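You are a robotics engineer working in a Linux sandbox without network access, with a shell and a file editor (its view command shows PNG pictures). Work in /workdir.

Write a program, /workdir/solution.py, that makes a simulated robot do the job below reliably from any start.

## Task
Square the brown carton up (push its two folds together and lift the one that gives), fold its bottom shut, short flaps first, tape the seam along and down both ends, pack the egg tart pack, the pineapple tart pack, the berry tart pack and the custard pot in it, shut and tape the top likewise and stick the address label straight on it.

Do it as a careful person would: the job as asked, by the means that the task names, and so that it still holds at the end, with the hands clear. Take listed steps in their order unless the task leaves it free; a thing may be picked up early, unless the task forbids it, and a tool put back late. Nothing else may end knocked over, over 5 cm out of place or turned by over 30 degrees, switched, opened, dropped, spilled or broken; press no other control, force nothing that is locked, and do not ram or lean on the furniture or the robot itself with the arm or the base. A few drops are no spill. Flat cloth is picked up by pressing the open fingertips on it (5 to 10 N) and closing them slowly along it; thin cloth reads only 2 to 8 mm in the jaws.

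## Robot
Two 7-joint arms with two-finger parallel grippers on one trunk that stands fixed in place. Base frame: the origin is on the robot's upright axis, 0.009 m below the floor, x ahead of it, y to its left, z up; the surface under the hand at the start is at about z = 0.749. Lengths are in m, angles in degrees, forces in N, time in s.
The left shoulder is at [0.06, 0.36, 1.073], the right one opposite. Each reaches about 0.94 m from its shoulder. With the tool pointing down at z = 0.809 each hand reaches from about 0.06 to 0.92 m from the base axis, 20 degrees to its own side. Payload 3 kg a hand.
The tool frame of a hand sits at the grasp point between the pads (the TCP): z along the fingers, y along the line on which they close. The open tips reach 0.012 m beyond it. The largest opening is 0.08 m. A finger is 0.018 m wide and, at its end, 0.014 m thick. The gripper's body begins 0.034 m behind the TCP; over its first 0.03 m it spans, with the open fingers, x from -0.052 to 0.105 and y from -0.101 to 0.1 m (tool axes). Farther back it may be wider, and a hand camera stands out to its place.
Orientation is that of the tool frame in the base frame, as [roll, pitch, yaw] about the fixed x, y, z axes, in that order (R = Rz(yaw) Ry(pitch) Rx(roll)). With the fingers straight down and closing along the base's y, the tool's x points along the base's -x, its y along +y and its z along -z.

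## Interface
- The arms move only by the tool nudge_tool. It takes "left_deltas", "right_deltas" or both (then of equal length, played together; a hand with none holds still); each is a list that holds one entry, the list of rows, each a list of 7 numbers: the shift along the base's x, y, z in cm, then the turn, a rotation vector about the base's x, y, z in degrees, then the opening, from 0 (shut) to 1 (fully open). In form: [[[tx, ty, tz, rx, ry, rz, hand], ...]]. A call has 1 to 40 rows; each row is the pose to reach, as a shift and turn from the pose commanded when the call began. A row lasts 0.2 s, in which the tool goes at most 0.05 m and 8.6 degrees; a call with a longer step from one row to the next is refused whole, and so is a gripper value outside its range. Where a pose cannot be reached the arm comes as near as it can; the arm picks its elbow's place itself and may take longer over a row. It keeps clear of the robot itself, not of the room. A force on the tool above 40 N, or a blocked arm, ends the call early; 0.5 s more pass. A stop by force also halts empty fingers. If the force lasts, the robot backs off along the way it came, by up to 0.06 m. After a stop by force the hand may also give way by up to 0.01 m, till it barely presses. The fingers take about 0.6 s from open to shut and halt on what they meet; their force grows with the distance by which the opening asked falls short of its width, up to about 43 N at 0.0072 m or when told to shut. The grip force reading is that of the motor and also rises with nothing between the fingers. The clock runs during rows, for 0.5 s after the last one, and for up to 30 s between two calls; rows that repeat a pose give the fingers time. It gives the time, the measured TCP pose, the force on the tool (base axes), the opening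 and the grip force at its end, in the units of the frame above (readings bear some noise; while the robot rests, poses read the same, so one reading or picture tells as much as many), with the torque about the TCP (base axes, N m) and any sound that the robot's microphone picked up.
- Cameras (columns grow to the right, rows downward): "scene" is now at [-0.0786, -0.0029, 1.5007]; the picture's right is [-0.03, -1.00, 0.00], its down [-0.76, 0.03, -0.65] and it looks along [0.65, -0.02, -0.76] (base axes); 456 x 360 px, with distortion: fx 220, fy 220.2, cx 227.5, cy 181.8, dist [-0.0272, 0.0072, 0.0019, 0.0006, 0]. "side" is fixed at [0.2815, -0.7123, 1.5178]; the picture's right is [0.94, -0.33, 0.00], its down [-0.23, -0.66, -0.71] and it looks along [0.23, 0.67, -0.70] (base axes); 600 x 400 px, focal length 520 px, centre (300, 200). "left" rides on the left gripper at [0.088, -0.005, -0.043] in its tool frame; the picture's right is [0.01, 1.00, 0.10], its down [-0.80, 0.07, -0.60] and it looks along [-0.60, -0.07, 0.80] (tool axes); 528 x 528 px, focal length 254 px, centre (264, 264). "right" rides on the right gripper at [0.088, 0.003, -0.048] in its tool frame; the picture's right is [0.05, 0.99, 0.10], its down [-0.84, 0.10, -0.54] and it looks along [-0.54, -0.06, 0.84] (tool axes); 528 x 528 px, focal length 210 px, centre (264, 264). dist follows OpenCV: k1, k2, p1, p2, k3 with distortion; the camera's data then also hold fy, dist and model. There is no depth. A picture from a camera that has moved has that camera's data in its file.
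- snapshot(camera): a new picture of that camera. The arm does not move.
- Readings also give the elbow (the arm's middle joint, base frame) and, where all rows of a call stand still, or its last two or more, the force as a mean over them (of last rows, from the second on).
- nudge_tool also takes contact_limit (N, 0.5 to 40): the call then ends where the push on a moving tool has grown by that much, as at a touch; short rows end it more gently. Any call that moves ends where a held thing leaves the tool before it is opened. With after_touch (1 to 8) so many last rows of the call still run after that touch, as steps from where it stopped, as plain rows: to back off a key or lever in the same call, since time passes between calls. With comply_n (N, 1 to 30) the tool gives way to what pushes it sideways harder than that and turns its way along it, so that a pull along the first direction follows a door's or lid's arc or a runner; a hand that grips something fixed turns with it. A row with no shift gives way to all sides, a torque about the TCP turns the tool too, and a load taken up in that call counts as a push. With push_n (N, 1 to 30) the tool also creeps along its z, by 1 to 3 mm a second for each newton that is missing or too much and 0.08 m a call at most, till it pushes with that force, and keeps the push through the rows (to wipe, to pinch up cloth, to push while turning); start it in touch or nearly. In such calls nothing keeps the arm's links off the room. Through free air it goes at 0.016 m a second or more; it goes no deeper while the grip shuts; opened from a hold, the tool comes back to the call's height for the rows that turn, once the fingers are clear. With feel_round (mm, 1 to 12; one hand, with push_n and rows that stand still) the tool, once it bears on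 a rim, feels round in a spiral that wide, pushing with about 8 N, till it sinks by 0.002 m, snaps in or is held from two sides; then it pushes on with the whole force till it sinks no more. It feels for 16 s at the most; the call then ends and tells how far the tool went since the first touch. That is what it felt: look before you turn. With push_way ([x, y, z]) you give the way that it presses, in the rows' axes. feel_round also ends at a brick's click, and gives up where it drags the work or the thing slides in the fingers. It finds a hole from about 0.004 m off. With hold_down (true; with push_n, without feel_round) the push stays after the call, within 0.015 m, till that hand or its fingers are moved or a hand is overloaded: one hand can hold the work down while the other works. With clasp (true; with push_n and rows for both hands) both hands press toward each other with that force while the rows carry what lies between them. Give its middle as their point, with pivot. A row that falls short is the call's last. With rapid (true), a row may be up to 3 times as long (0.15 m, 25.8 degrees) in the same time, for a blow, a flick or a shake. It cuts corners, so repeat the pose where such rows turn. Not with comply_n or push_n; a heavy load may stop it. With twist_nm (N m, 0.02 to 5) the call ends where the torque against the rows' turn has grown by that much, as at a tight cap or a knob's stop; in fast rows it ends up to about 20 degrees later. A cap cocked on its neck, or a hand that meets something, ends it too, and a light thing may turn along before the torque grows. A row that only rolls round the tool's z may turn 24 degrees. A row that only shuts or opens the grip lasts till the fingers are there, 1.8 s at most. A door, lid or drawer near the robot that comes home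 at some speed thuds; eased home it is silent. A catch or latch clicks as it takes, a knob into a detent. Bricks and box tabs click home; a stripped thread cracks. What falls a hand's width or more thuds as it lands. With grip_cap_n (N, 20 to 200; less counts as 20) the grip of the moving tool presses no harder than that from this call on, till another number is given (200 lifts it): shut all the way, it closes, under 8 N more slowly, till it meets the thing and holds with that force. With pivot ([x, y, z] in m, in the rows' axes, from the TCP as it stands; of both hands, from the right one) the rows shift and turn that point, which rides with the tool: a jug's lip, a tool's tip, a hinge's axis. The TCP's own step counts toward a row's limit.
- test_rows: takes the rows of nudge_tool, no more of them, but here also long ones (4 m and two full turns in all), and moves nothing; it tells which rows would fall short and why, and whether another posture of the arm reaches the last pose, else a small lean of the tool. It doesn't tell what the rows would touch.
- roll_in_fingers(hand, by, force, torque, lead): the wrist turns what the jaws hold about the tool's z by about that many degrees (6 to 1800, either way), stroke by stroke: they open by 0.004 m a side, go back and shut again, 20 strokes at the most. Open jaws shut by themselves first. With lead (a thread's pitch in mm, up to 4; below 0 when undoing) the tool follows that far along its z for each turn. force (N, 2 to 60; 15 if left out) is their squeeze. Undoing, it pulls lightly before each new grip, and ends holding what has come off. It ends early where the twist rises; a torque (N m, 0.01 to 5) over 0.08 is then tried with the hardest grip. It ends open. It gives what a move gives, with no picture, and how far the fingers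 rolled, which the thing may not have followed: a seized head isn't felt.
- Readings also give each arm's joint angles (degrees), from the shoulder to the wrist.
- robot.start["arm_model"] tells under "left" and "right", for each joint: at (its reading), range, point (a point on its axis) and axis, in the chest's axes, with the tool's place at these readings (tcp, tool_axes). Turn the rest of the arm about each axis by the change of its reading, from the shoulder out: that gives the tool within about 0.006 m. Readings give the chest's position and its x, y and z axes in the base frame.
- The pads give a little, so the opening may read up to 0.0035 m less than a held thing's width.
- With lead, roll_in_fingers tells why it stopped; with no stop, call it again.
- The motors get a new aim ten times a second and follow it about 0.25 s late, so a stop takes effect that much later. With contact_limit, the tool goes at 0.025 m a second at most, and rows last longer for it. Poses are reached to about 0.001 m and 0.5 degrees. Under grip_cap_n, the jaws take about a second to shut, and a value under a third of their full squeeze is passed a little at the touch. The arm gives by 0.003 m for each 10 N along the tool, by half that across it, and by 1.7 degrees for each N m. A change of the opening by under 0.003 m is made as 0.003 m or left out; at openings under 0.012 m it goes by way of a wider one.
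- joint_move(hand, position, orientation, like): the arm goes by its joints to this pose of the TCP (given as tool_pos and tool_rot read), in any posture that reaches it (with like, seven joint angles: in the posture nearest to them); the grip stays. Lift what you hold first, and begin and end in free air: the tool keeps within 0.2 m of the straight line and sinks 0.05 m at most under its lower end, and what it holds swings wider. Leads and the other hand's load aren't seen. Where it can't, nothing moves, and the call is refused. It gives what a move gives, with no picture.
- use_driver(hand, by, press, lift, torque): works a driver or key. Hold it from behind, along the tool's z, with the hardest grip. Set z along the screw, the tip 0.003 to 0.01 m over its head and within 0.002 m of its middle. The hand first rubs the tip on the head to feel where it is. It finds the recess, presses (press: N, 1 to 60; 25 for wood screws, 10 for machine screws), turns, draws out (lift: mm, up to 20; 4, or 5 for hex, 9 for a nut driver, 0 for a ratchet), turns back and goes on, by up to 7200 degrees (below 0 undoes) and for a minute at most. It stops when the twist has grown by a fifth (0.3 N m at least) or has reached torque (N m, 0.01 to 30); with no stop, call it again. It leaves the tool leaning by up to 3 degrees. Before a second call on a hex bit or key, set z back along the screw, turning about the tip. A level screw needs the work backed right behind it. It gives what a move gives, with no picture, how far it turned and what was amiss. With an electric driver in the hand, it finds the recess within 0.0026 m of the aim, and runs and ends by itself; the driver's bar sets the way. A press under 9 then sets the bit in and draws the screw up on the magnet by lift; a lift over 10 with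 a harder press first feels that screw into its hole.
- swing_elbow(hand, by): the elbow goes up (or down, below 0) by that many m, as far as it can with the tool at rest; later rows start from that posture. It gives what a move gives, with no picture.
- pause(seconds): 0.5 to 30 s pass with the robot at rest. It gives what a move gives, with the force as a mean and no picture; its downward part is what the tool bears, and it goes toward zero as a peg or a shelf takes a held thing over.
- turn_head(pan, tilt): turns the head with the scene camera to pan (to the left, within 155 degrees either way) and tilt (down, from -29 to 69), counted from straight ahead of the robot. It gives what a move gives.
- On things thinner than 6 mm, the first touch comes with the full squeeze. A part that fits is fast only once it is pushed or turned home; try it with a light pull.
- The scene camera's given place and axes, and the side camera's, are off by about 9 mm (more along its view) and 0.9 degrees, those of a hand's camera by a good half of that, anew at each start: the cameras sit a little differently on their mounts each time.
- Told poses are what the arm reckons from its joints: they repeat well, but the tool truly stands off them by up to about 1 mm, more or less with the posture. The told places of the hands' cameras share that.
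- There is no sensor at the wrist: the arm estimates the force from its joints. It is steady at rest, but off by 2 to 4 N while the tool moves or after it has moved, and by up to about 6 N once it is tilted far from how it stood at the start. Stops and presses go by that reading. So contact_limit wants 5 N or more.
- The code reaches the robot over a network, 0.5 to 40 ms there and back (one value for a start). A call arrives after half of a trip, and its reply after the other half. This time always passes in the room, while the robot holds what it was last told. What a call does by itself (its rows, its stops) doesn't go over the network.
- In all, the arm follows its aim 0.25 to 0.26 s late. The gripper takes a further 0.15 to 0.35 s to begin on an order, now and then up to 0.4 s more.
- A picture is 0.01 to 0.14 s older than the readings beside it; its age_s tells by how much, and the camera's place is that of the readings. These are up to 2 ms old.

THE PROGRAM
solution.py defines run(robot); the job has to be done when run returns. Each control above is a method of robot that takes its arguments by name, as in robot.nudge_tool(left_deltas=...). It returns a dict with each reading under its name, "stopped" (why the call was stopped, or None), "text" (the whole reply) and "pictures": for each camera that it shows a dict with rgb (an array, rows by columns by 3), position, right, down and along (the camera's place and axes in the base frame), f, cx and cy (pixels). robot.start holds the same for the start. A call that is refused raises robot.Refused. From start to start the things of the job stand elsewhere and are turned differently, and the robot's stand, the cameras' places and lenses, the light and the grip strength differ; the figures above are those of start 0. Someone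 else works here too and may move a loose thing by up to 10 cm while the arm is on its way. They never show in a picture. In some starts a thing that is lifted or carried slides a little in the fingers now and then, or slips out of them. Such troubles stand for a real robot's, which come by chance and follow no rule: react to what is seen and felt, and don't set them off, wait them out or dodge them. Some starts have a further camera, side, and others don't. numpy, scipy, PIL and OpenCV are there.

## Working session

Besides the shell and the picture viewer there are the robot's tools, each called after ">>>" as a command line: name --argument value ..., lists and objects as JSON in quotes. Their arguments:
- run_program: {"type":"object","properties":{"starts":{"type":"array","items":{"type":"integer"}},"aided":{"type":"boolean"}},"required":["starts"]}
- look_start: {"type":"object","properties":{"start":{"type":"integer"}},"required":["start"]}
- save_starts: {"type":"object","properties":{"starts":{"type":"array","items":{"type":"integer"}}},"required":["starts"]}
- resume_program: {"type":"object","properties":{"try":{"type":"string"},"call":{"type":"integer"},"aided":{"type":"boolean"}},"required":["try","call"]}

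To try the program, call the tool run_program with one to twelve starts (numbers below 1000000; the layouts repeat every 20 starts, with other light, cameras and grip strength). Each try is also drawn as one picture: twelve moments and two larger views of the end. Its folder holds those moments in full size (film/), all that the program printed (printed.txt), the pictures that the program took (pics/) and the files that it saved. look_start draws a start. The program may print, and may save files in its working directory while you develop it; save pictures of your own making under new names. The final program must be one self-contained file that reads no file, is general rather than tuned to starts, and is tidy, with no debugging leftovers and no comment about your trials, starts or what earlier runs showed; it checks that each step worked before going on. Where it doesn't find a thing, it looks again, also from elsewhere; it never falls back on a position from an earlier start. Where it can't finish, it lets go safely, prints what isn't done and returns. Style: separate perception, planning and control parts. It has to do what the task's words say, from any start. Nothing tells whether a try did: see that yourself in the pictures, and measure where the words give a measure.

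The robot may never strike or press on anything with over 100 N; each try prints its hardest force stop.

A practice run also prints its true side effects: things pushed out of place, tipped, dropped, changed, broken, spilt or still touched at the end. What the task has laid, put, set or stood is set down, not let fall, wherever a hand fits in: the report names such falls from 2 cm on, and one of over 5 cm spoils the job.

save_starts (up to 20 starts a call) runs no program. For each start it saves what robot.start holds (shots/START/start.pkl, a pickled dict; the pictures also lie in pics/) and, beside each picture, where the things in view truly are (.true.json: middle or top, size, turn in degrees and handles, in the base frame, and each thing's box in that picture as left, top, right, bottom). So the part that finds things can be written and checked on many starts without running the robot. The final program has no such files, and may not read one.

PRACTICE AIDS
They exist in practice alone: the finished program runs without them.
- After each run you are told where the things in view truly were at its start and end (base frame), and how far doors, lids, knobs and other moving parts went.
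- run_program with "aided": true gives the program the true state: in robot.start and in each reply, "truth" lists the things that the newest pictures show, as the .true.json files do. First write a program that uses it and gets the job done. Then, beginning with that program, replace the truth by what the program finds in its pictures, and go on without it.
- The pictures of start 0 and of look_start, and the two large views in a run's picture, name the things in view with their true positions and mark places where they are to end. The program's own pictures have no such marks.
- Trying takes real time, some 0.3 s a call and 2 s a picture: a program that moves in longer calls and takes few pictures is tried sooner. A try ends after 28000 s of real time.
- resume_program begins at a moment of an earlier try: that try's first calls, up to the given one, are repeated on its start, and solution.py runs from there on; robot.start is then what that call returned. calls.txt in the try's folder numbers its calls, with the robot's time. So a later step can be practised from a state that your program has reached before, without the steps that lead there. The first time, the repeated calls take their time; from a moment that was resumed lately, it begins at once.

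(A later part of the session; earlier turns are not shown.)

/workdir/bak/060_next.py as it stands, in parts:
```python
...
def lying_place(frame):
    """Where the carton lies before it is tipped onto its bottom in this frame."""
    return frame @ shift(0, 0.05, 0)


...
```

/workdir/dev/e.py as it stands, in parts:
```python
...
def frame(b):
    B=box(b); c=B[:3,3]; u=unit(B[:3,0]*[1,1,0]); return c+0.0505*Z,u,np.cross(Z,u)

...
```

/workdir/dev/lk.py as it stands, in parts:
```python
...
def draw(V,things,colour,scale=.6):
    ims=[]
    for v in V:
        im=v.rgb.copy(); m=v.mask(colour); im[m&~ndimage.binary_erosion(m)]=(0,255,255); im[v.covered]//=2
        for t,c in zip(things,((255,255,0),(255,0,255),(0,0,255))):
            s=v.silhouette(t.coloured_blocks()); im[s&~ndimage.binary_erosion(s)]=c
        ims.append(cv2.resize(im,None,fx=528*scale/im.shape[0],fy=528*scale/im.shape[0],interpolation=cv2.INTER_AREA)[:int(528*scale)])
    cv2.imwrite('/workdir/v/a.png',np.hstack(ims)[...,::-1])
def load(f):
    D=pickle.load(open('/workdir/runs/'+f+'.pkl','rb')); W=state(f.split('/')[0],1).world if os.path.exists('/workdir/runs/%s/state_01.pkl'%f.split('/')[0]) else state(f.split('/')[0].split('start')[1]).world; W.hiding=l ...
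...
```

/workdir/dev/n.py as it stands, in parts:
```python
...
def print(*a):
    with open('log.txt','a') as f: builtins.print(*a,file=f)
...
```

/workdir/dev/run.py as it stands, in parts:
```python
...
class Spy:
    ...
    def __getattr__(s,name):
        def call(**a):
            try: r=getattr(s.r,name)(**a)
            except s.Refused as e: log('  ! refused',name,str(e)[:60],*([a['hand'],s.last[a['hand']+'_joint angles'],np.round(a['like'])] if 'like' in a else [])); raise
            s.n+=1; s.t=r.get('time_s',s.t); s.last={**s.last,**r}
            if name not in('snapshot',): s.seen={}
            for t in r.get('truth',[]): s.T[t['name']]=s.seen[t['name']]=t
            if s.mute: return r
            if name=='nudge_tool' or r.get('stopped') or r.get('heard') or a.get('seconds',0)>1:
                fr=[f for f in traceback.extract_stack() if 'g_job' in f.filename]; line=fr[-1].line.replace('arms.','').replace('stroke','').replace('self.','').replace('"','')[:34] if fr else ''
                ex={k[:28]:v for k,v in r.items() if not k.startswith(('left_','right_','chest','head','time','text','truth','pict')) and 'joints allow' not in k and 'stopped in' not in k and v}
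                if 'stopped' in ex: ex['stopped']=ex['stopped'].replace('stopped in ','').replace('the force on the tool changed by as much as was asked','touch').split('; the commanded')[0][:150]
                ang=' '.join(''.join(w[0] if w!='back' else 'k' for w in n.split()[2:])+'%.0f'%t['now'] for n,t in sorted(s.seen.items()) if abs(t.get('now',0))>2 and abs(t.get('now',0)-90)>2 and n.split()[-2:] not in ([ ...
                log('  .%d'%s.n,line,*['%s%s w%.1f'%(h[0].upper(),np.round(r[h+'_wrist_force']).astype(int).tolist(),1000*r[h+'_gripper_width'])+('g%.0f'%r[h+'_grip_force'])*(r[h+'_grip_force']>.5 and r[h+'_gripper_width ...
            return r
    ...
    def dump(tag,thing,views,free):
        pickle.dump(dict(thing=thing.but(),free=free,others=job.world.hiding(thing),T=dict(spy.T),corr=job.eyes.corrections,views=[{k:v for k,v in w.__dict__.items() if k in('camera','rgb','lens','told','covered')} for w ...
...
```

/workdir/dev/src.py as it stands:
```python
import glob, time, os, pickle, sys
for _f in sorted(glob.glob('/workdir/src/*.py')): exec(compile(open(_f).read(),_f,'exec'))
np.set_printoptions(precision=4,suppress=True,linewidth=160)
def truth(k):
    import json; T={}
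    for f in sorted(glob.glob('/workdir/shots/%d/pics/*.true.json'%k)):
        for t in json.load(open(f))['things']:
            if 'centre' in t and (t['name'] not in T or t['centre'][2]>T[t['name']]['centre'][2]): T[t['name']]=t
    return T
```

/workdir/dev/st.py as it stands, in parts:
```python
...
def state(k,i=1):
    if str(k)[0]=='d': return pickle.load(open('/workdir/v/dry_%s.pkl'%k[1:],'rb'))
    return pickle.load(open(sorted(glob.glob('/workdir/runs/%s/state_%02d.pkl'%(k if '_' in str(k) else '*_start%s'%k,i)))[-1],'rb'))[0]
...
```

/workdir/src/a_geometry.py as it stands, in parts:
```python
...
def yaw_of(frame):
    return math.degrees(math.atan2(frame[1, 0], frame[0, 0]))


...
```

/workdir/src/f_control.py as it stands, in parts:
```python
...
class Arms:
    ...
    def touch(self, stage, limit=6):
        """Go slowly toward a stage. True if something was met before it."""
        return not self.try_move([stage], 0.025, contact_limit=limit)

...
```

>>> run_program --starts '[20,24,25,26,27,28]' --aided true

```text
start 20: the program ran to its end; ended at 648 s after 411 calls; force stops 1, the hardest at 46 N; side effects: custard pot is still touched; picture: runs/070_start20/film.png
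truly, at the start (base frame, m): brown carton middle [0.434, -0.007, 0.75], turned -62.0 degrees; egg tart pack middle [0.351, 0.189, 0.766], turned -105.0 degrees; brown carton inside top [0.394, -0.027, 0.832], turned -62.0 degrees; pineapple tart pack middle [0.645, 0.089, 0.766], turned -126.0 degrees; berry tart pack middle [0.508, 0.255, 0.766], turned -88.0 degrees; custard pot middle [0.601, 0.258, 0.777], turned -129.0 degrees; address label middle [0.776, -0.291, 0.824], turned -74.0 degrees; folded white t-shirt middle [0.449, 0.48, 0.798], turned -86.0 degrees; brown carton left top flap middle [0.493, 0.069, 0.757], turned to 0.0 degrees (shut 90.0, open 0.0); brown carton back wall middle [0.508, -0.149, 0.76], turned to 178.0 degrees (shut 90.0, open 0.0); folded white t-shirt middle [0.46, 0.489, 0.777], turned -85.0 degrees; brown carton back top flap middle [0.589, -0.106, 0.76], turned to 0.0 degrees (shut 90.0, open 0.0); folded white t-shirt middle [0.457, 0.479, 0.758], turned -87.0 degrees; brown carton front top flap middle [0.515, 0.036, 0.75], turned to 0.0 degrees (shut 90.0, open 0.0); brown carton back bottom flap middle [0.427, -0.191, 0.76], turned to 0.0 degrees (shut 90.0, open 0.0); brown carton left wall middle [0.415, 0.029, 0.757], turned to 2.0 degrees (shut 90.0, open 0.0)
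truly, at the end (base frame, m): brown carton middle [0.616, -0.034, 0.801], turned -64.0 degrees; egg tart pack middle [0.511, 0.0, 0.773], turned 28.0 degrees; brown carton inside top [0.543, -0.07, 0.756], turned -64.0 degrees; pineapple tart pack middle [0.654, 0.214, 0.766], turned -125.0 degrees; berry tart pack middle [0.508, 0.255, 0.766], turned -88.0 degrees; custard pot middle [0.601, 0.255, 0.777], turned -131.0 degrees; address label middle [0.776, -0.291, 0.824], turned -74.0 degrees; brown carton front top flap middle [0.644, -0.021, 0.878], turned to -49.6 degrees (shut 90.0, open 0.0); brown carton left wall middle [0.489, 0.039, 0.801], turned to 89.6 degrees (shut 90.0, open 0.0); carton leaflet middle [0.85, 0.057, 0.881], turned -89.0 degrees; brown carton left top flap middle [0.489, 0.039, 0.888], turned to -0.0 degrees (shut 90.0, open 0.0); brown carton left bottom flap middle [0.507, 0.002, 0.754], turned to 89.9 degrees (shut 90.0, open 0.0); brown carton front bottom flap middle [0.58, -0.052, 0.75], turned to 90.2 degrees (shut 90.0, open 0.0); white t-shirt middle [0.779, 0.491, 0.794], its own corners (two of the hem, then the upper outer ends) [[0.88, 0.456, 0.75], [0.847, 0.472, 0.75], [0.873, 0.538, 0.779], [0.873, 0.524, 0.752]], the middle of its top edge [0.719, 0.509, 0.827], 12% lying open; brown carton back bottom flap middle [0.506, -0.089, 0.75], turned to 90.2 degrees (shut 90.0, open 0.0); folded white t-shirt middle [0.449, 0.48, 0.798], turned -86.0 degrees
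truly, parts that move: brown carton left top flap turns from 90 (shut) to 0 (open) degrees: 0 at the start, 0 to 0 on the way, -0 at the end; brown carton back wall turns from 90 (shut) to 0 (open) degrees: 178 at the start, 45 to 178 on the way, 90.4 at the end; brown carton back top flap turns from 90 (shut) to 0 (open) degrees: 0 at the start, -87 to 0.6 on the way, -50.1 at the end; brown carton front top flap turns from 90 (shut) to 0 (open) degrees: 0 at the start, -86.3 to 0.9 on the way, -49.6 at the end; brown carton back bottom flap turns from 90 (shut) to 0 (open) degrees: 0 at the start, 0 to 90.3 on the way, 90.2 at the end; brown carton left wall turns from 90 (shut) to 0 (open) degrees: 2 at the start, 2 to 135 on the way, 89.6 at the end; brown carton left bottom flap turns from 90 (shut) to 0 (open) degrees: 0 at the start, 0 to 144.3 on the way, 89.9 at the end; brown carton front bottom flap turns from 90 (shut) to 0 (open) degrees: 0 at the start, 0 to 90.3 on the way, 90.2 at the end
Trouble: the hand met something on its way to the pineapple tart pack.
Trouble: a move was cut short (stopped in row 4 (left hand): the force on the tool passed its limit at 46 N (the readings are from after the stop); the commanded pose is now the measured one).
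Trouble: the hand met something on its way to the pineapple tart pack.
gave up at 12 pack item 2 of 4

start 24: the program ran to its end; ended at 1145 s after 701 calls; force stops 0; side effects: none; picture: runs/070_start24/film.png
truly, at the start (base frame, m): brown carton middle [0.45, 0.073, 0.744], turned -92.0 degrees; egg tart pack middle [0.281, 0.254, 0.759], turned 102.0 degrees; brown carton inside top [0.405, 0.074, 0.825], turned -92.0 degrees; pineapple tart pack middle [0.394, 0.292, 0.759], turned 51.0 degrees; berry tart pack middle [0.653, 0.063, 0.759], turned -141.0 degrees; custard pot middle [0.586, 0.25, 0.77], turned -138.0 degrees; address label middle [0.822, -0.248, 0.817], turned -107.0 degrees; brown carton back wall middle [0.445, -0.087, 0.753], turned to 178.0 degrees (shut 90.0, open 0.0); brown carton back top flap middle [0.536, -0.09, 0.753], turned to 0.0 degrees (shut 90.0, open 0.0); brown carton right wall middle [0.443, -0.127, 0.746], turned to 2.0 degrees (shut 90.0, open 0.0); brown carton right top flap middle [0.531, -0.13, 0.746], turned to -0.0 degrees (shut 90.0, open 0.0); brown carton back bottom flap middle [0.353, -0.084, 0.753], turned to 0.0 degrees (shut 90.0, open 0.0); brown carton right bottom flap middle [0.356, -0.124, 0.746], turned to -0.0 degrees (shut 90.0, open 0.0); brown carton front top flap middle [0.541, 0.07, 0.744], turned to 0.0 degrees (shut 90.0, open 0.0); brown carton left wall middle [0.451, 0.113, 0.75], turned to 2.0 degrees (shut 90.0, open 0.0); brown carton left top flap middle [0.539, 0.11, 0.75], turned to 0.0 degrees (shut 90.0, open 0.0)
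truly, at the end (base frame, m): brown carton middle [0.592, 0.024, 0.794], turned -23.0 degrees; egg tart pack middle [0.483, -0.016, 0.766], turned 70.0 degrees; brown carton inside top [0.56, -0.051, 0.75], turned -23.0 degrees; pineapple tart pack middle [0.641, -0.082, 0.766], turned 65.0 degrees; berry tart pack middle [0.563, -0.05, 0.763], turned 67.0 degrees; address label middle [0.544, -0.089, 0.847], turned -112.0 degrees; folded white t-shirt middle [0.446, 0.533, 0.791], turned -87.0 degrees; folded white t-shirt middle [0.456, 0.541, 0.771], turned -86.0 degrees
truly, parts that move: brown carton back wall turns from 90 (shut) to 0 (open) degrees: 178 at the start, 45 to 178 on the way, 90.6 at the end; brown carton back top flap turns from 90 (shut) to 0 (open) degrees: 0 at the start, -86.9 to 90.2 on the way, 90.2 at the end; brown carton right wall turns from 90 (shut) to 0 (open) degrees: 2 at the start, 2 to 135 on the way, 89.4 at the end; brown carton right top flap turns from 90 (shut) to 0 (open) degrees: -0 at the start, -0 to 119 on the way, 89.9 at the end; brown carton back bottom flap turns from 90 (shut) to 0 (open) degrees: 0 at the start, 0 to 90.3 on the way, 90 at the end; brown carton right bottom flap turns from 90 (shut) to 0 (open) degrees: -0 at the start, -0 to 146.2 on the way, 89.7 at the end; brown carton front top flap turns from 90 (shut) to 0 (open) degrees: 0 at the start, -86.2 to 90.3 on the way, 90.2 at the end; brown carton left wall turns from 90 (shut) to 0 (open) degrees: 2 at the start, 2 to 135 on the way, 89.4 at the end
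Trouble: a move was cut short (stopped in row 5 (right hand): the held thing left the tool; the commanded pose is now the measured one).
Trouble: the custard pot has slipped out.
Trouble: a move was cut short (stopped in row 5 (right hand): the held thing left the tool; the commanded pose is now the measured one).

start 25: the program ran to its end; ended at 1043 s after 681 calls; force stops 1, the hardest at 40 N; side effects: order carton back top is still touched; order label was dropped, not set down; picture: runs/070_start25/film.png
truly, at the start (base frame, m): brown carton middle [0.459, 0.139, 0.751], turned -86.0 degrees; egg tart pack middle [0.433, 0.339, 0.767], turned 92.0 degrees; brown carton inside top [0.414, 0.136, 0.832], turned -86.0 degrees; pineapple tart pack middle [0.327, 0.371, 0.767], turned 104.0 degrees; berry tart pack middle [0.519, 0.355, 0.767], turned -72.0 degrees; custard pot middle [0.637, 0.301, 0.777], turned 56.0 degrees; address label middle [0.76, -0.189, 0.824], turned -86.0 degrees; folded white t-shirt middle [0.452, 0.61, 0.798], turned -86.0 degrees; folded white t-shirt middle [0.462, 0.619, 0.778], turned -84.0 degrees; folded white t-shirt middle [0.459, 0.609, 0.758], turned -87.0 degrees; brown carton back wall middle [0.471, -0.02, 0.76], turned to 178.0 degrees (shut 90.0, open 0.0); brown carton right wall middle [0.474, -0.06, 0.753], turned to 2.0 degrees (shut 90.0, open 0.0); brown carton back top flap middle [0.562, -0.013, 0.76], turned to 0.0 degrees (shut 90.0, open 0.0); brown carton back bottom flap middle [0.38, -0.027, 0.76], turned to 0.0 degrees (shut 90.0, open 0.0); brown carton right bottom flap middle [0.387, -0.067, 0.753], turned to -0.0 degrees (shut 90.0, open 0.0); red tape gun middle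 [0.505, -0.241, 0.778], turned 34.0 degrees
truly, at the end (base frame, m): brown carton middle [0.591, 0.066, 0.801], turned -23.0 degrees; egg tart pack middle [0.487, 0.024, 0.774], turned -110.0 degrees; brown carton inside top [0.56, -0.009, 0.757], turned -23.0 degrees; pineapple tart pack middle [0.645, -0.04, 0.774], turned 67.0 degrees; berry tart pack middle [0.562, -0.008, 0.771], turned 67.0 degrees; custard pot middle [0.559, -0.012, 0.816], turned -14.0 degrees; address label middle [0.185, -0.058, 0.046], turned 155.0 degrees; brown carton back top flap middle [0.545, -0.048, 0.852], turned to 90.2 degrees (shut 90.0, open 0.0); brown carton front top flap middle [0.576, 0.029, 0.852], turned to 90.2 degrees (shut 90.0, open 0.0); brown carton right top flap middle [0.635, -0.041, 0.848], turned to 90.0 degrees (shut 90.0, open 0.0); brown carton left top flap middle [0.486, 0.022, 0.848], turned to 90.0 degrees (shut 90.0, open 0.0); brown carton back wall middle [0.529, -0.085, 0.801], turned to 90.5 degrees (shut 90.0, open 0.0); brown carton back bottom flap middle [0.545, -0.048, 0.751], turned to 90.0 degrees (shut 90.0, open 0.0); brown carton left wall middle [0.448, 0.037, 0.801], turned to 89.5 degrees (shut 90.0, open 0.0); brown carton right wall middle [0.673, -0.056, 0.801], turned to 89.5 degrees (shut 90.0, open 0.0); brown carton front bottom flap middle [0.576, 0.029, 0.751], turned to 90.0 degrees (shut 90.0, open 0.0)
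truly, parts that move: brown carton back wall turns from 90 (shut) to 0 (open) degrees: 178 at the start, 45 to 178 on the way, 90.5 at the end; brown carton right wall turns from 90 (shut) to 0 (open) degrees: 2 at the start, 2 to 135 on the way, 89.5 at the end; brown carton back top flap turns from 90 (shut) to 0 (open) degrees: 0 at the start, -87.8 to 90.3 on the way, 90.2 at the end; brown carton back bottom flap turns from 90 (shut) to 0 (open) degrees: 0 at the start, 0 to 90.3 on the way, 90 at the end; brown carton right bottom flap turns from 90 (shut) to 0 (open) degrees: -0 at the start, -0 to 147.4 on the way, 89.7 at the end; brown carton left wall turns from 90 (shut) to 0 (open) degrees: 2 at the start, 2 to 135 on the way, 89.5 at the end; brown carton left top flap turns from 90 (shut) to 0 (open) degrees: 0 at the start, 0 to 117.4 on the way, 90 at the end; brown carton left bottom flap turns from 90 (shut) to 0 (open) degrees: 0 at the start, 0 to 145.9 on the way, 89.7 at the end
Trouble: a move was cut short (stopped in row 2 (left hand): the force on the tool passed its limit at 40 N (the readings are from after the stop); the commanded pose is now the measured one).
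Trouble: the pineapple tart pack has slid in the fingers.
crash at 20

start 26: the program ran to its end; ended at 702 s after 460 calls; force stops 0; side effects: none; picture: runs/070_start26/film.png
truly, at the start (base frame, m): brown carton middle [0.459, -0.077, 0.751], turned -81.0 degrees; egg tart pack middle [0.381, 0.103, 0.767], turned 178.0 degrees; brown carton inside top [0.415, -0.084, 0.833], turned -81.0 degrees; pineapple tart pack middle [0.533, 0.136, 0.767], turned 78.0 degrees; berry tart pack middle [0.622, 0.098, 0.767], turned -91.0 degrees; custard pot middle [0.664, -0.102, 0.779], turned -11.0 degrees; address label middle [0.79, -0.438, 0.824], turned -112.0 degrees; brown carton back top flap middle [0.575, -0.22, 0.76], turned to 0.0 degrees (shut 90.0, open 0.0); brown carton back wall middle [0.485, -0.234, 0.76], turned to 178.0 degrees (shut 90.0, open 0.0); red tape gun middle [0.445, -0.439, 0.778], turned -3.0 degrees; brown carton right bottom flap middle [0.405, -0.288, 0.754], turned to -0.0 degrees (shut 90.0, open 0.0); brown carton back bottom flap middle [0.395, -0.249, 0.76], turned to 0.0 degrees (shut 90.0, open 0.0); brown carton front top flap middle [0.549, -0.062, 0.751], turned to 0.0 degrees (shut 90.0, open 0.0); label feeder middle [0.815, -0.448, 0.787], turned -112.0 degrees; brown carton left top flap middle [0.539, -0.023, 0.758], turned to 0.0 degrees (shut 90.0, open 0.0); folded white t-shirt middle [0.526, 0.396, 0.798], turned -95.0 degrees
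truly, at the end (base frame, m): brown carton middle [0.674, -0.01, 0.802], turned -66.0 degrees; egg tart pack middle [0.574, 0.034, 0.774], turned 18.0 degrees; brown carton inside top [0.599, -0.044, 0.757], turned -66.0 degrees; pineapple tart pack middle [0.634, -0.128, 0.774], turned -155.0 degrees; berry tart pack middle [0.69, 0.138, 0.767], turned -91.0 degrees; custard pot middle [0.71, -0.341, 0.779], turned -11.0 degrees; address label middle [0.79, -0.438, 0.824], turned -112.0 degrees; brown carton left top flap middle [0.55, 0.066, 0.889], turned to -0.0 degrees (shut 90.0, open 0.0); brown carton right top flap middle [0.65, -0.156, 0.889], turned to 1.3 degrees (shut 90.0, open 0.0); brown carton back top flap middle [0.496, -0.094, 0.876], turned to -54.3 degrees (shut 90.0, open 0.0); brown carton front top flap middle [0.702, 0.002, 0.878], turned to -50.0 degrees (shut 90.0, open 0.0); brown carton left wall middle [0.55, 0.066, 0.802], turned to 88.6 degrees (shut 90.0, open 0.0); brown carton back wall middle [0.526, -0.081, 0.802], turned to 91.4 degrees (shut 90.0, open 0.0); brown carton right wall middle [0.65, -0.157, 0.802], turned to 88.6 degrees (shut 90.0, open 0.0); brown carton left bottom flap middle [0.568, 0.029, 0.755], turned to 89.9 degrees (shut 90.0, open 0.0); brown carton right bottom flap middle [0.633, -0.12, 0.755], turned to 89.9 degrees (shut 90.0, open 0.0)
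truly, parts that move: brown carton back top flap turns from 90 (shut) to 0 (open) degrees: 0 at the start, -99.9 to 0.9 on the way, -54.3 at the end; brown carton back wall turns from 90 (shut) to 0 (open) degrees: 178 at the start, 45 to 178 on the way, 91.4 at the end; brown carton right bottom flap turns from 90 (shut) to 0 (open) degrees: -0 at the start, -0 to 146.4 on the way, 89.9 at the end; brown carton back bottom flap turns from 90 (shut) to 0 (open) degrees: 0 at the start, 0 to 90.3 on the way, 90.2 at the end; brown carton front top flap turns from 90 (shut) to 0 (open) degrees: 0 at the start, -87.5 to 4 on the way, -50 at the end; brown carton left top flap turns from 90 (shut) to 0 (open) degrees: 0 at the start, -0.1 to 0 on the way, -0 at the end; brown carton left wall turns from 90 (shut) to 0 (open) degrees: 2 at the start, 2 to 135 on the way, 88.6 at the end; brown carton left bottom flap turns from 90 (shut) to 0 (open) degrees: 0 at the start, 0 to 147.1 on the way, 89.9 at the end
Trouble: a move was cut short (stopped in row 26 (right hand): the held thing left the tool; the commanded pose is now the measured one).
Trouble: no hand can get at the berry tart pack.
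Trouble: no hand can get at the berry tart pack.
Trouble: no hand can get at the berry tart pack.
gave up at 13 pack item 3 of 4

start 27: the program ran to its end; ended at 193 s after 123 calls; force stops 0; side effects: berry tarts is still touched; picture: runs/070_start27/film.png
truly, at the start (base frame, m): brown carton middle [0.545, -0.084, 0.748], turned -93.0 degrees; egg tart pack middle [0.749, 0.047, 0.763], turned 93.0 degrees; brown carton inside top [0.5, -0.082, 0.83], turned -93.0 degrees; pineapple tart pack middle [0.452, 0.104, 0.763], turned -102.0 degrees; berry tart pack middle [0.573, 0.135, 0.763], turned 97.0 degrees; custard pot middle [0.815, -0.152, 0.776], turned -75.0 degrees; address label middle [0.814, -0.476, 0.821], turned -81.0 degrees; brown carton back bottom flap middle [0.447, -0.239, 0.757], turned to 0.0 degrees (shut 90.0, open 0.0); brown carton right bottom flap middle [0.449, -0.279, 0.751], turned to -0.0 degrees (shut 90.0, open 0.0); brown carton back wall middle [0.538, -0.243, 0.757], turned to 178.0 degrees (shut 90.0, open 0.0); brown carton right wall middle [0.536, -0.284, 0.751], turned to 2.0 degrees (shut 90.0, open 0.0); brown carton back top flap middle [0.629, -0.247, 0.757], turned to 0.0 degrees (shut 90.0, open 0.0); red tape gun middle [0.538, -0.431, 0.775], turned -10.0 degrees; brown carton front bottom flap middle [0.454, -0.079, 0.748], turned to 0.0 degrees (shut 90.0, open 0.0); brown carton left bottom flap middle [0.459, -0.04, 0.755], turned to 0.0 degrees (shut 90.0, open 0.0); folded white t-shirt middle [0.619, 0.379, 0.795], turned -94.0 degrees
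truly, at the end (base frame, m): brown carton middle [0.54, -0.204, 0.748], turned -92.0 degrees; egg tart pack middle [0.749, 0.047, 0.763], turned 93.0 degrees; brown carton inside top [0.496, -0.202, 0.83], turned -92.0 degrees; pineapple tart pack middle [0.452, 0.104, 0.763], turned -102.0 degrees; berry tart pack middle [0.347, 0.561, 1.187], turned -155.0 degrees; custard pot middle [0.815, -0.152, 0.776], turned -75.0 degrees; address label middle [0.814, -0.476, 0.821], turned -81.0 degrees; brown carton back bottom flap middle [0.449, -0.202, 0.912], turned to 0.0 degrees (shut 90.0, open 0.0); brown carton back wall middle [0.54, -0.206, 0.912], turned to 90.7 degrees (shut 90.0, open 0.0); brown carton right bottom flap middle [0.448, -0.323, 0.83], turned to -0.0 degrees (shut 90.0, open 0.0); brown carton right wall middle [0.535, -0.327, 0.83], turned to 89.3 degrees (shut 90.0, open 0.0); brown carton back top flap middle [0.632, -0.21, 0.912], turned to 0.0 degrees (shut 90.0, open 0.0); brown carton right top flap middle [0.623, -0.331, 0.83], turned to -0.0 degrees (shut 90.0, open 0.0); brown carton left bottom flap middle [0.458, -0.08, 0.83], turned to -0.0 degrees (shut 90.0, open 0.0); brown carton front bottom flap middle [0.449, -0.2, 0.748], turned to 0.1 degrees (shut 90.0, open 0.0); brown carton left wall middle [0.546, -0.083, 0.83], turned to 89.3 degrees (shut 90.0, open 0.0)
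truly, parts that move: brown carton back bottom flap turns from 90 (shut) to 0 (open) degrees: 0 at the start, 0 to 0 on the way, 0 at the end; brown carton right bottom flap turns from 90 (shut) to 0 (open) degrees: -0 at the start, -0 to -0 on the way, -0 at the end; brown carton back wall turns from 90 (shut) to 0 (open) degrees: 178 at the start, 45 to 178 on the way, 90.7 at the end; brown carton right wall turns from 90 (shut) to 0 (open) degrees: 2 at the start, 2 to 135 on the way, 89.3 at the end; brown carton back top flap turns from 90 (shut) to 0 (open) degrees: 0 at the start, 0 to 0 on the way, 0 at the end; brown carton front bottom flap turns from 90 (shut) to 0 (open) degrees: 0 at the start, 0 to 0.1 on the way, 0.1 at the end; brown carton left bottom flap turns from 90 (shut) to 0 (open) degrees: 0 at the start, 0 to 0 on the way, -0 at the end; brown carton left top flap turns from 90 (shut) to 0 (open) degrees: 0 at the start, 0 to 0 on the way, 0 at the end
Trouble: there is no place for the berry tart pack.
Trouble: there is no place for the berry tart pack.
Trouble: there is no place for the berry tart pack.
gave up at 2 bring the carton between the arms

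start 28: the program ran to its end; ended at 623 s after 402 calls; force stops 1, the hardest at 40 N; side effects: custard pot is still touched; picture: runs/070_start28/film.png
truly, at the start (base frame, m): brown carton middle [0.537, -0.008, 0.737], turned -125.0 degrees; egg tart pack middle [0.617, 0.232, 0.753], turned -75.0 degrees; brown carton inside top [0.501, 0.018, 0.818], turned -125.0 degrees; pineapple tart pack middle [0.512, 0.262, 0.753], turned -104.0 degrees; berry tart pack middle [0.413, 0.259, 0.753], turned -75.0 degrees; custard pot middle [0.754, 0.169, 0.765], turned -38.0 degrees; address label middle [0.806, -0.339, 0.81], turned -61.0 degrees; red tape gun middle [0.568, -0.302, 0.764], turned 23.0 degrees; brown carton back top flap middle [0.52, -0.191, 0.746], turned to 0.0 degrees (shut 90.0, open 0.0); label feeder middle [0.828, -0.327, 0.772], turned -61.0 degrees; brown carton front top flap middle [0.612, -0.06, 0.737], turned to 0.0 degrees (shut 90.0, open 0.0); brown carton left top flap middle [0.632, -0.025, 0.743], turned to 0.0 degrees (shut 90.0, open 0.0); brown carton back wall middle [0.445, -0.138, 0.746], turned to 178.0 degrees (shut 90.0, open 0.0); brown carton left bottom flap middle [0.489, 0.075, 0.743], turned to 0.0 degrees (shut 90.0, open 0.0); folded white t-shirt middle [0.594, 0.505, 0.784], turned -95.0 degrees; brown carton front bottom flap middle [0.463, 0.045, 0.737], turned to 0.0 degrees (shut 90.0, open 0.0)
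truly, at the end (base frame, m): brown carton middle [0.617, -0.036, 0.787], turned -64.0 degrees; egg tart pack middle [0.512, -0.002, 0.76], turned 29.0 degrees; brown carton inside top [0.544, -0.072, 0.743], turned -64.0 degrees; pineapple tart pack middle [0.785, 0.106, 0.753], turned 26.0 degrees; berry tart pack middle [0.413, 0.259, 0.753], turned -75.0 degrees; custard pot middle [0.754, 0.169, 0.765], turned -38.0 degrees; address label middle [0.806, -0.339, 0.81], turned -61.0 degrees; brown carton front top flap middle [0.645, -0.023, 0.864], turned to -49.7 degrees (shut 90.0, open 0.0); carton leaflet middle [0.953, -0.024, 0.868], turned -99.0 degrees; brown carton front bottom flap middle [0.581, -0.054, 0.737], turned to 90.2 degrees (shut 90.0, open 0.0); brown carton left bottom flap middle [0.509, -0.001, 0.741], turned to 89.9 degrees (shut 90.0, open 0.0); brown carton left wall middle [0.491, 0.035, 0.787], turned to 88.8 degrees (shut 90.0, open 0.0); brown carton left top flap middle [0.491, 0.035, 0.875], turned to -0.0 degrees (shut 90.0, open 0.0); brown carton right bottom flap middle [0.58, -0.147, 0.741], turned to 89.9 degrees (shut 90.0, open 0.0); brown carton right wall middle [0.598, -0.183, 0.787], turned to 88.8 degrees (shut 90.0, open 0.0); brown carton back bottom flap middle [0.508, -0.093, 0.737], turned to 90.2 degrees (shut 90.0, open 0.0)
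truly, parts that move: brown carton back top flap turns from 90 (shut) to 0 (open) degrees: 0 at the start, -87.2 to 1.3 on the way, -50.3 at the end; brown carton front top flap turns from 90 (shut) to 0 (open) degrees: 0 at the start, -86.5 to 0.9 on the way, -49.7 at the end; brown carton left top flap turns from 90 (shut) to 0 (open) degrees: 0 at the start, 0 to 0 on the way, -0 at the end; brown carton back wall turns from 90 (shut) to 0 (open) degrees: 178 at the start, 45 to 178 on the way, 91.2 at the end; brown carton left bottom flap turns from 90 (shut) to 0 (open) degrees: 0 at the start, 0 to 146.6 on the way, 89.9 at the end; brown carton front bottom flap turns from 90 (shut) to 0 (open) degrees: 0 at the start, 0 to 90.3 on the way, 90.2 at the end; brown carton left wall turns from 90 (shut) to 0 (open) degrees: 2 at the start, 2 to 135 on the way, 88.8 at the end; brown carton back bottom flap turns from 90 (shut) to 0 (open) degrees: 0 at the start, 0 to 90.3 on the way, 90.2 at the end
Trouble: a move was cut short (stopped in row 5 (right hand): the held thing left the tool; the commanded pose is now the measured one).
Trouble: the pineapple tart pack has slid in the fingers.
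Trouble: the hand met something on its way to the pineapple tart pack.
Trouble: a move was cut short (stopped in row 4 (left hand): the force on the tool passed its limit at 40 N (the readings are from after the stop); the commanded pose is now the measured one).
gave up at 12 pack item 2 of 4
```

```bash
cd /workdir; cat > dev/ov <<'E'
#!/bin/bash
# dev/ov run starts... : troubles only
r=$1; shift; for k in "$@"; do echo "--- $k"; awk '/^== /{s=$2} /!!|! |slid|out of reach|stopped|reach cost 0.[789]|Error/{print s":"$0}' /workdir/runs/${r}_start$k/log.txt | grep -v "touch(\*\[down\]) .*hand): touch\|refused\|cut short\|slid.*\[ *-\?[01]\. *-\?[01]\. -[3-6]\.\]" | sed "s/ [a-z]\{2,3\}-\?[0-9]\+//g; s/, /,/g; s/  */ /g; s/the force on the tool passed its limit at//; s/(the readings.*//; s/'stopped': //" | cut -c1-150; done
E
chmod +x dev/ov; dev/ov 070 24 25 26 28 20 27; grep -c refused runs/070*/log.txt | xargs; grep -h "SQUE" runs/070*/log.txt | grep -o "w[0-9.]*g[0-9]*" | xargs
```

```text
--- 24
1: .50 move([leave],0.1) R[1,0,-1] w0.0 !{'row 5 (right hand): the held thing left the tool'}
14: .460 grip({hand: thing[width] - SQUEEZE L[-1,0,1] w49.9g22 !{'row 2 (left hand): the held thing left the tool'}
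14: ~slid custard p [ -0. -1. -90.] tilt 0 (0)
14:!! Trouble: the custard pot has slipped out.
14: ~slid custard p [-0. -1. -0.] tilt 0 (0)
21: .666 move([near],0.1) R[1,0,0] w0.0 !{'row 5 (right hand): the held thing left the tool'}
--- 25
3: .138 move([lower],0.04) L[-1,2,-1] w59.9 R[2,0,0] w59.9 !{'row 2 (left hand):  40 N 
6: ~slid tape gun [1. 6. 0.] tilt 89 (91)
6: ~slid tape gun [ 3. -1. 0.] tilt 90 (90)
12: ~slid pineapple [ 0. -0. -7.] tilt 30 (30)
12:!! Trouble: the pineapple tart pack has slid in the fingers.
12: ~slid pineapple [-2. -0. -1.] tilt 30 (30)
12: ~slid pineapple [-3. 0. -5.] tilt 6 (12)
20: ~slid tape gun [-6. -1. -0.] tilt 0 (1)
20:!!! Traceback (most recent call last):
20:KeyError: 'right'
--- 26
9: .299 move([tip],0.1,turning=25) R[2,2,0] w0.0 !{'row 26 (right hand): the held thing left the tool'}
9: see#308 carton lrs 0.43 moved 0 err -9.5,57.9,8.5 ! FAILED
9: see#308 carton lrs 0.44 0.47 0.13 moved 0 err -9.5,57.9,8.5 ! FAILED
9: still#323 carton 0.36 off 4 err 3.1,44.2,0.1 ! NO
9: see#330 carton lrs 0.45 moved 0 err 3.1,44.2,0.1 ! FAILED
9: see#330 carton lrs 0.44 0.45 0.14 moved 0 err 3.1,44.2,0.1 ! FAILED
11: ~slid egg tart [-54. 0. 0.] tilt 0 (0)
11: ~slid egg tart [-53. 0. -4.] tilt 13 (12)
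11: ~slid egg tart [-56. 1. 23.] tilt 34 (12)
11: ~slid egg tart [-57. 4. -6.] tilt 6 (12)
11: see#401 egg tart r 0.16 moved 0 err -53.7,-3.6,30.7 ! FAILED
12: ~slid pineapple [ 1. 4. -21.] tilt 4 (21)
13:!! Trouble: no hand can get at the berry tart pack.
13:!! Trouble: no hand can get at the berry tart pack.
13:!! Trouble: no hand can get at the berry tart pack.
13:!!! gave up 3 attempts have failed
--- 28
1: .50 move([leave],0.1) R[2,0,0] w0.0 !{'row 5 (right hand): the held thing left the tool'}
12: ~slid pineapple [ 4. -0. -4.] tilt 33 (34)
12: ~slid pineapple [-0. -1. 1.] tilt 8 (7)
12:!! Trouble: the pineapple tart pack has slid in the fingers.
12: .380 expect(not touch(*[down],limit=10 L[0,-1,3] w64.0 !{'row 4 (left hand): touch'}
12:!! Trouble: the hand met something on its way to the pineapple tart pack.
12: see#389 pineapple lrs 0.44 moved 0 err -52.2,-24.9,-0.2 ! FAILED
12: see#395 pineapple lrs 0.34 moved 0 err -52.2,-24.9,-0.2 ! FAILED
12: .402 move([near],0.12) L[-2,-2,2] w63.7 !{'row 4 (left hand):  40 N 
12:!!! gave up 3 attempts have failed
--- 20
6: still#205 tape gun 0.55 off 2 err -1.1,-0.5,-1.1 ! NO
12: .373 expect(not touch(*[down],limit=10 L[0,0,-1] w71.8 !{'row 4 (left hand): touch'}
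12:!! Trouble: the hand met something on its way to the pineapple tart pack.
12: see#382 pineapple lrs 0.43 moved 0 err 34.9,44.5,-0.5 ! FAILED
12: .395 move([near],0.12) L[0,1,2] w71.8 !{'row 4 (left hand):  46 N 
12: .411 expect(not touch(*[down],limit=10 L[-1,-1,5] w71.8g1 !{'row 3 (left hand): touch','stops so far': '1,the hardest at 46 N'}
12:!! Trouble: the hand met something on its way to the pineapple tart pack.
12:!!! gave up 3 attempts have failed
--- 27
2:!! Trouble: there is no place for the berry tart pack.
2:!! Trouble: there is no place for the berry tart pack.
2:!! Trouble: there is no place for the berry tart pack.
2:!!! gave up 3 attempts have failed
runs/070_start20/log.txt:0 runs/070_start24/log.txt:3 runs/070_start25/log.txt:1 runs/070_start26/log.txt:3 runs/070_start27/log.txt:0 runs/070_start28/log.txt:0
w58.9g4 w58.9g4 w58.9g5 w57.1g9 w57.1g9 w57.1g8 w57.1g8 w49.9g22 w53.1g4 w55.8g6 w56.0g6 w56.0g6 w56.0g6 w55.6g7 w53.5g5 w58.8g10 w57.3g4 w58.7g10 w58.7g11 w58.7g10 w58.4g9 w58.2g10 w51.8g7 w51.5g9
```

```bash
cd /workdir
dev/lg 070_start25 20 20 150 | grep -A22 "still#[0-9]* address" | grep -v "File\|^ *\^" | head -20; dev/lg 070_start25 2 3 110 | grep -v squeeze | head -14; dev/lg 070_start26 9 9 110 | head -5
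```

```text
 still#646 address l 0.90 off 2 err -0.9,-0.9,0.4 
 .647 near R[2,-2,0] w40.0 !{'stops so far': '1,the hardest at 40 N'}
 .648 pinch R[1,-4,1] w40.0 !{'stops so far': '1,the hardest at 40 N'}
 .649 grip({right: 0}) R[-2,-1,8] w0.4 !{'stops so far': '1,the hardest at 40 N'}
 .650 peel R[2,-3,-1] w0.4 !{'stops so far': '1,the hardest at 40 N'}
 .651 grip(openings) R[2,-3,-1] w50.2 !{'stops so far': '1,the hardest at 40 N'}
 still#655 tape gun 0.61 off 0 err -0.8,0.2,-0.6 
 .656 near R[2,1,2] w50.2 !{'stops so far': '1,the hardest at 40 N'}
 .657 expect(not touch(*[down],limit=10 R[2,-1,0] w50.2 !{'stops so far': '1,the hardest at 40 N'}
 .658 grip({hand: 0},grip_cap_n=200) R[-1,-1,8] w22.0g20 !{'stops so far': '1,the hardest at 40 N'}
 .659 leave R[1,1,-3] w22.0g20 !{'stops so far': '1,the hardest at 40 N'}
 ~slid tape gun [-6. -1. -0.] tilt 0 (1)
 .662 near R[0,0,-5] w22.0g20 !{'stops so far': '1,the hardest at 40 N'}
 .663 touch(*[down]) R[0,2,0] w22.0g20 !{'stopped': 'row 5 (right hand): touch','stops so far': '1,the hardest at 40 N'}
 .664 grip({hand: opening}) R[0,2,4] w50.0 !{'stops so far': '1,the hardest at 40 N'}
 .665 leave]) R[3,0,3] w50.0 !{'stops so far': '1,the hardest at 40 N'}
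 see#667 tape gun r 0.78 moved 7 err -0.2,-0.0,-0.5 
 .668 grip(openings) L[1,1,0] w30.2 R[3,0,4] w0.0 !{'stops so far': '1,the hardest at 40 N'}
 still#676 carton 0.73 off 1 err -1.1,-0.7,-0.2 
 .677 lay L[0,2,0] w30.2 R[3,-3,0] w0.0 !{'stops so far': '1,the hardest at 40 N'}
== 2 bring the carton between the arms @103 t166 (231s)
 still#110 carton 0.93 off 1 err -0.3,-1.4,0.1 
 .111 near L[-2,2,0] w59.9 R[2,-1,1] w59.9 
 .115 carry],0.1,turning=25) L[-1,5,3] w60.1g1 R[0,-6,0] w60.5g1 lw74 
 .116 lower L[-7,7,34] w60.8g2 R[4,-15,0] w60.5g1 lw76 
 .117 leave L[0,-1,-2] w59.9 R[1,1,0] w59.9 lw86 
 see#124 carton lrs 0.71 moved 33 err -3.5,-0.8,-0.2 
== 3 turn the carton bottom up @124 t188 (263s)
 still#131 carton 0.71 off 1 err -3.5,-0.8,-0.2 
 .132 near L[0,1,-2] w59.9 R[0,-1,0] w59.9 lw87 
 .137 carry],0.1,turning=25) L[-5,16,-1] w59.9 R[4,-11,2] w59.8 rtf2 
 .138 lower L[-1,2,-1] w59.9 R[2,0,0] w59.9 lw86 !{'stopped': 'row 2 (left hand): the force on the tool passed
!! Trouble: a move was cut short (stopped in row 2 (left hand): the force on the tool passed its limit at 40 N
 .140 withdraw(hand) L[0,0,-1] w59.9 lw87 !{'stops so far': '1,the hardest at 40 N'}
== 9 stand the carton up @289 t463 (658s)
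 still#296 carton 0.74 off 2 err -0.4,-0.6,-0.0 
 .297 near R[2,2,3] w29.9 
 .298 grip({right: 0},grip_cap_n=20) R[2,2,4] w3.4 
 .299 tip],0.1,turning=25) R[2,2,0] w0.0 ftf4 !{'stopped': 'row 26 (right hand): the held thing left the tool'
```

```bash
cd /workdir/dev && sed -i "s/and 'joints allow' not in k/and 'joints allow' not in k and 'so far' not in k/" run.py && python3 -c "
from lk import *
D,W,V=load('070_start25/look_0124'); t=D['thing']; draw(V,[t],'blue',.75); print({k:(v['centre'],v.get('yaw'),v.get('tilt')) for k,v in D['T'].items() if k in ('red tape gun','brown carton','label feeder')}); j=state('070_start25',2); print(j.world.carton.frame[:2,3],j.lying_place[:2,3],j.world.gun.frame[:2,3],yaw_of(j.world.gun.frame), at(W.table.frame,W.table.half*(-1,-1,1)))"; grep "^  \.11[234] " ../runs/070_start25/log.txt | cut -c1-100
```

```text
{'brown carton': ([0.547, -0.041, 0.751], -74.0, 0), 'red tape gun': ([0.551, -0.299, 0.778], 45.0, 0), 'label feeder': ([0.786, -0.187, 0.786], -86.0, 0)}
[0.4666 0.0167] [ 0.557  -0.0736] [ 0.5509 -0.2992] 44.541113488975626 [ 0.3053 -0.3439  0.7494]
  .112 move([squeeze], 0.03, settle=2) L[-2, 6, -1] w59.9 R[1, -5, 0] w59.9  
  .113 move([squeeze], 0.03, settle=2) L[-2, 11, -1] w59.9 R[1, -11, 0] w59.9  
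  .114 move([squeeze], 0.03, settle=2) L[-2, 14, 1] w59.9 R[1, -14, 0] w59.9  
```

View /workdir/v/a.png

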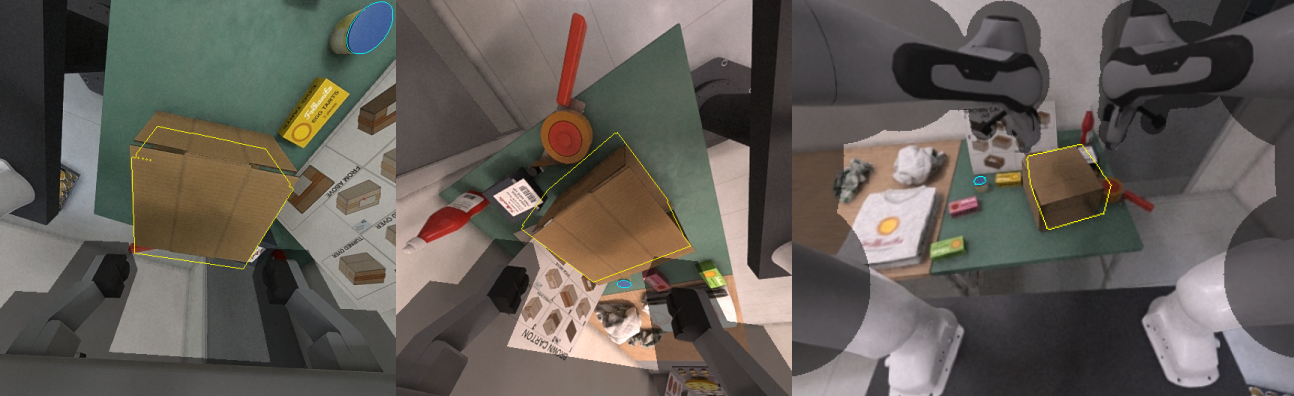

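```bash
cd /workdir && for d in runs/062_start13 runs/069_start2[0-3] runs/070*; do echo -n "${d:5} "; awk '/^== /{s=$2} (s==2||s==3||s==8||s==19)&&/\[carry|\[lower/{printf "%s", " |" s $0}' $d/log.txt | sed "s/\.[0-9]* move(\[\(.\)[a-z]*\][^)]*)/\1/g; s/ w[0-9.g]*//g; s/, /,/g; s/  */ /g; s/!{[^}]*}/!/; s/ [a-z][tb]f-\?[0-9]*//g" | cut -c1-330; echo; done
```

```text
062_start13  |2 c L[-5,14,-1] R[8,-14,0] |2 l L[-7,14,4] R[7,-14,1] |3 c L[-7,13,0] R[8,-11,2] |3 l L[-8,15,3] R[8,-10,3] 

069_start20  |2 c L[-4,10,-1] R[1,-12,-2] lw96 |2 l L[-6,12,2] R[3,-12,-2] |3 c L[-4,9,-1] R[3,-14,-3] |3 l L[-3,10,7] R[4,-17,2] |8 c L[-2,9,-2] R[2,-11,-2] |8 l L[-3,9,1] R[0,-12,0] 

069_start21  |2 c L[-6,14,-2] R[7,-11,0] lw96 ! |2 l L[-9,14,1] R[7,-14,0] !{'stops so far': '1,the hardest at 40 N'} |3 c L[-5,13,1] R[5,-12,2] !{'stops so far': '1,the hardest at 40 N'} |3 l L[-7,12,8] R[5,-15,5] !{'stops so far': '1,the hardest at 40 N'} |8 c L[-8,14,3] R[7,-14,2] !{'stops so far': '1,the hardest at 40 N'} |8 l L[-7,11,2

069_start22  |2 c L[-5,8,-1] R[1,-11,-2] lw96 |2 l L[-5,10,0] R[4,-11,-1] |3 c L[-4,11,4] R[4,-8,-3] |3 l L[-5,10,11] R[8,-10,0] |8 c L[-6,12,4] R[6,-10,-2] |8 l L[-5,12,5] R[6,-9,-3] 

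069_start23  |2 c L[-5,14,-1] R[4,-12,1] lw84 |2 l L[-6,14,-2] R[4,-13,0] |3 c L[-1,14,-5] R[8,-11,0] |3 l L[-2,14,6] R[7,-14,4] |8 c L[-3,15,-3] R[6,-12,-2] |8 l L[-2,14,-1] R[6,-13,0] |19 c L[-17,8,-3] R[14,-7,0] |19 l L[-16,7,1] R[12,-7,7] 

070_start20  |2 c L[-4,11,-1] R[-1,-12,1] lw96 |2 l L[-3,11,0] R[3,-10,-1] |3 c L[-2,8,-2] R[2,-11,-3] |3 l L[-2,8,3] R[3,-10,-1] |8 c L[-3,8,-2] R[2,-10,-2] |8 l L[-2,9,0] R[2,-9,-2] 

070_start24  |2 c L[-3,10,0] R[2,-10,0] lw84 |2 l L[-3,11,2] R[5,-11,0] |3 c L[-2,16,1] R[5,-12,1] |3 l L[-1,16,4] R[4,-12,3] |8 c L[0,15,3] R[3,-11,1] |8 l L[-1,16,3] R[4,-12,2] |19 c L[-18,8,-2] R[20,-6,-2] |19 l L[-19,8,4] R[17,-7,1] 

070_start25  |2 c L[-1,5,3] R[0,-6,0] lw74 |2 l L[-7,7,34] R[4,-15,0] lw76 |3 c L[-5,16,-1] R[4,-11,2] |3 l L[-1,2,-1] R[2,0,0] lw86 ! |3 c L[-6,13,0] R[6,-12,1] !{'stops so far': '1,the hardest at 40 N'} |3 l L[-7,12,9] R[3,-14,12] !{'stops so far': '1,the hardest at 40 N'} |8 c L[-6,16,-1] R[4,-14,-2] !{'stops so far': '1,the hardest at 4

070_start26  |2 c L[-4,6,1] R[6,-9,0] lw96 |2 l L[-4,8,1] R[6,-10,0] |3 c L[-3,10,0] R[6,-6,1] |3 l L[-2,9,9] R[6,-8,6] |8 c L[-7,11,2] R[7,-9,-1] |8 l L[-6,12,6] R[8,-9,0] 

070_start27 
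070_start28  |2 c L[-5,12,-1] R[4,-12,-2] |2 l L[-5,15,1] R[3,-13,2] |3 c L[-4,11,-2] R[4,-9,0] |3 l L[-4,13,8] R[3,-11,2] |8 c L[-1,11,0] R[3,-11,-3] |8 l L[-1,12,0] R[4,-9,3] 
```

```bash
cd /workdir/dev
python3 -c "
from st import *
j=state('070_start27',99); pickle.dump(j,open('/workdir/v/dry_x27.pkl','wb')); j=state('070_start20',99); pickle.dump(j,open('/workdir/v/dry_x20.pkl','wb'))"; cat maps.py | head -30; python3 maps.py dx27 dx20
```

```text
"""maps.py [d]k ... : top maps of saved (k) or dry end (dk) states -> v/b.png"""
from ptest import *
M=[]
for a in sys.argv[1:]:
    job=pickle.load(open('/workdir/v/dry_%s.pkl'%a[1:],'rb')) if a[0]=='d' else pickle.load(open('/workdir/runs/%s.pkl'%a if '/' in a else sorted(glob.glob('/workdir/runs/*_start%s/state_01.pkl'%a))[-1],'rb'))[0]
    im=topmap(job.world,[Block(job.work_place,(-.124,-.084,0),(.124,.084,0))],300)[40:].copy(); cv2.putText(im,a,(3,15),0,.5,(0,0,0)); M.append(im)
n=min(4,len(M)); M+=[M[0]*0]*(-len(M)%n); cv2.imwrite('/workdir/v/b.png',np.vstack([np.hstack(M[i:i+n]) for i in range(0,len(M),n)]))
```

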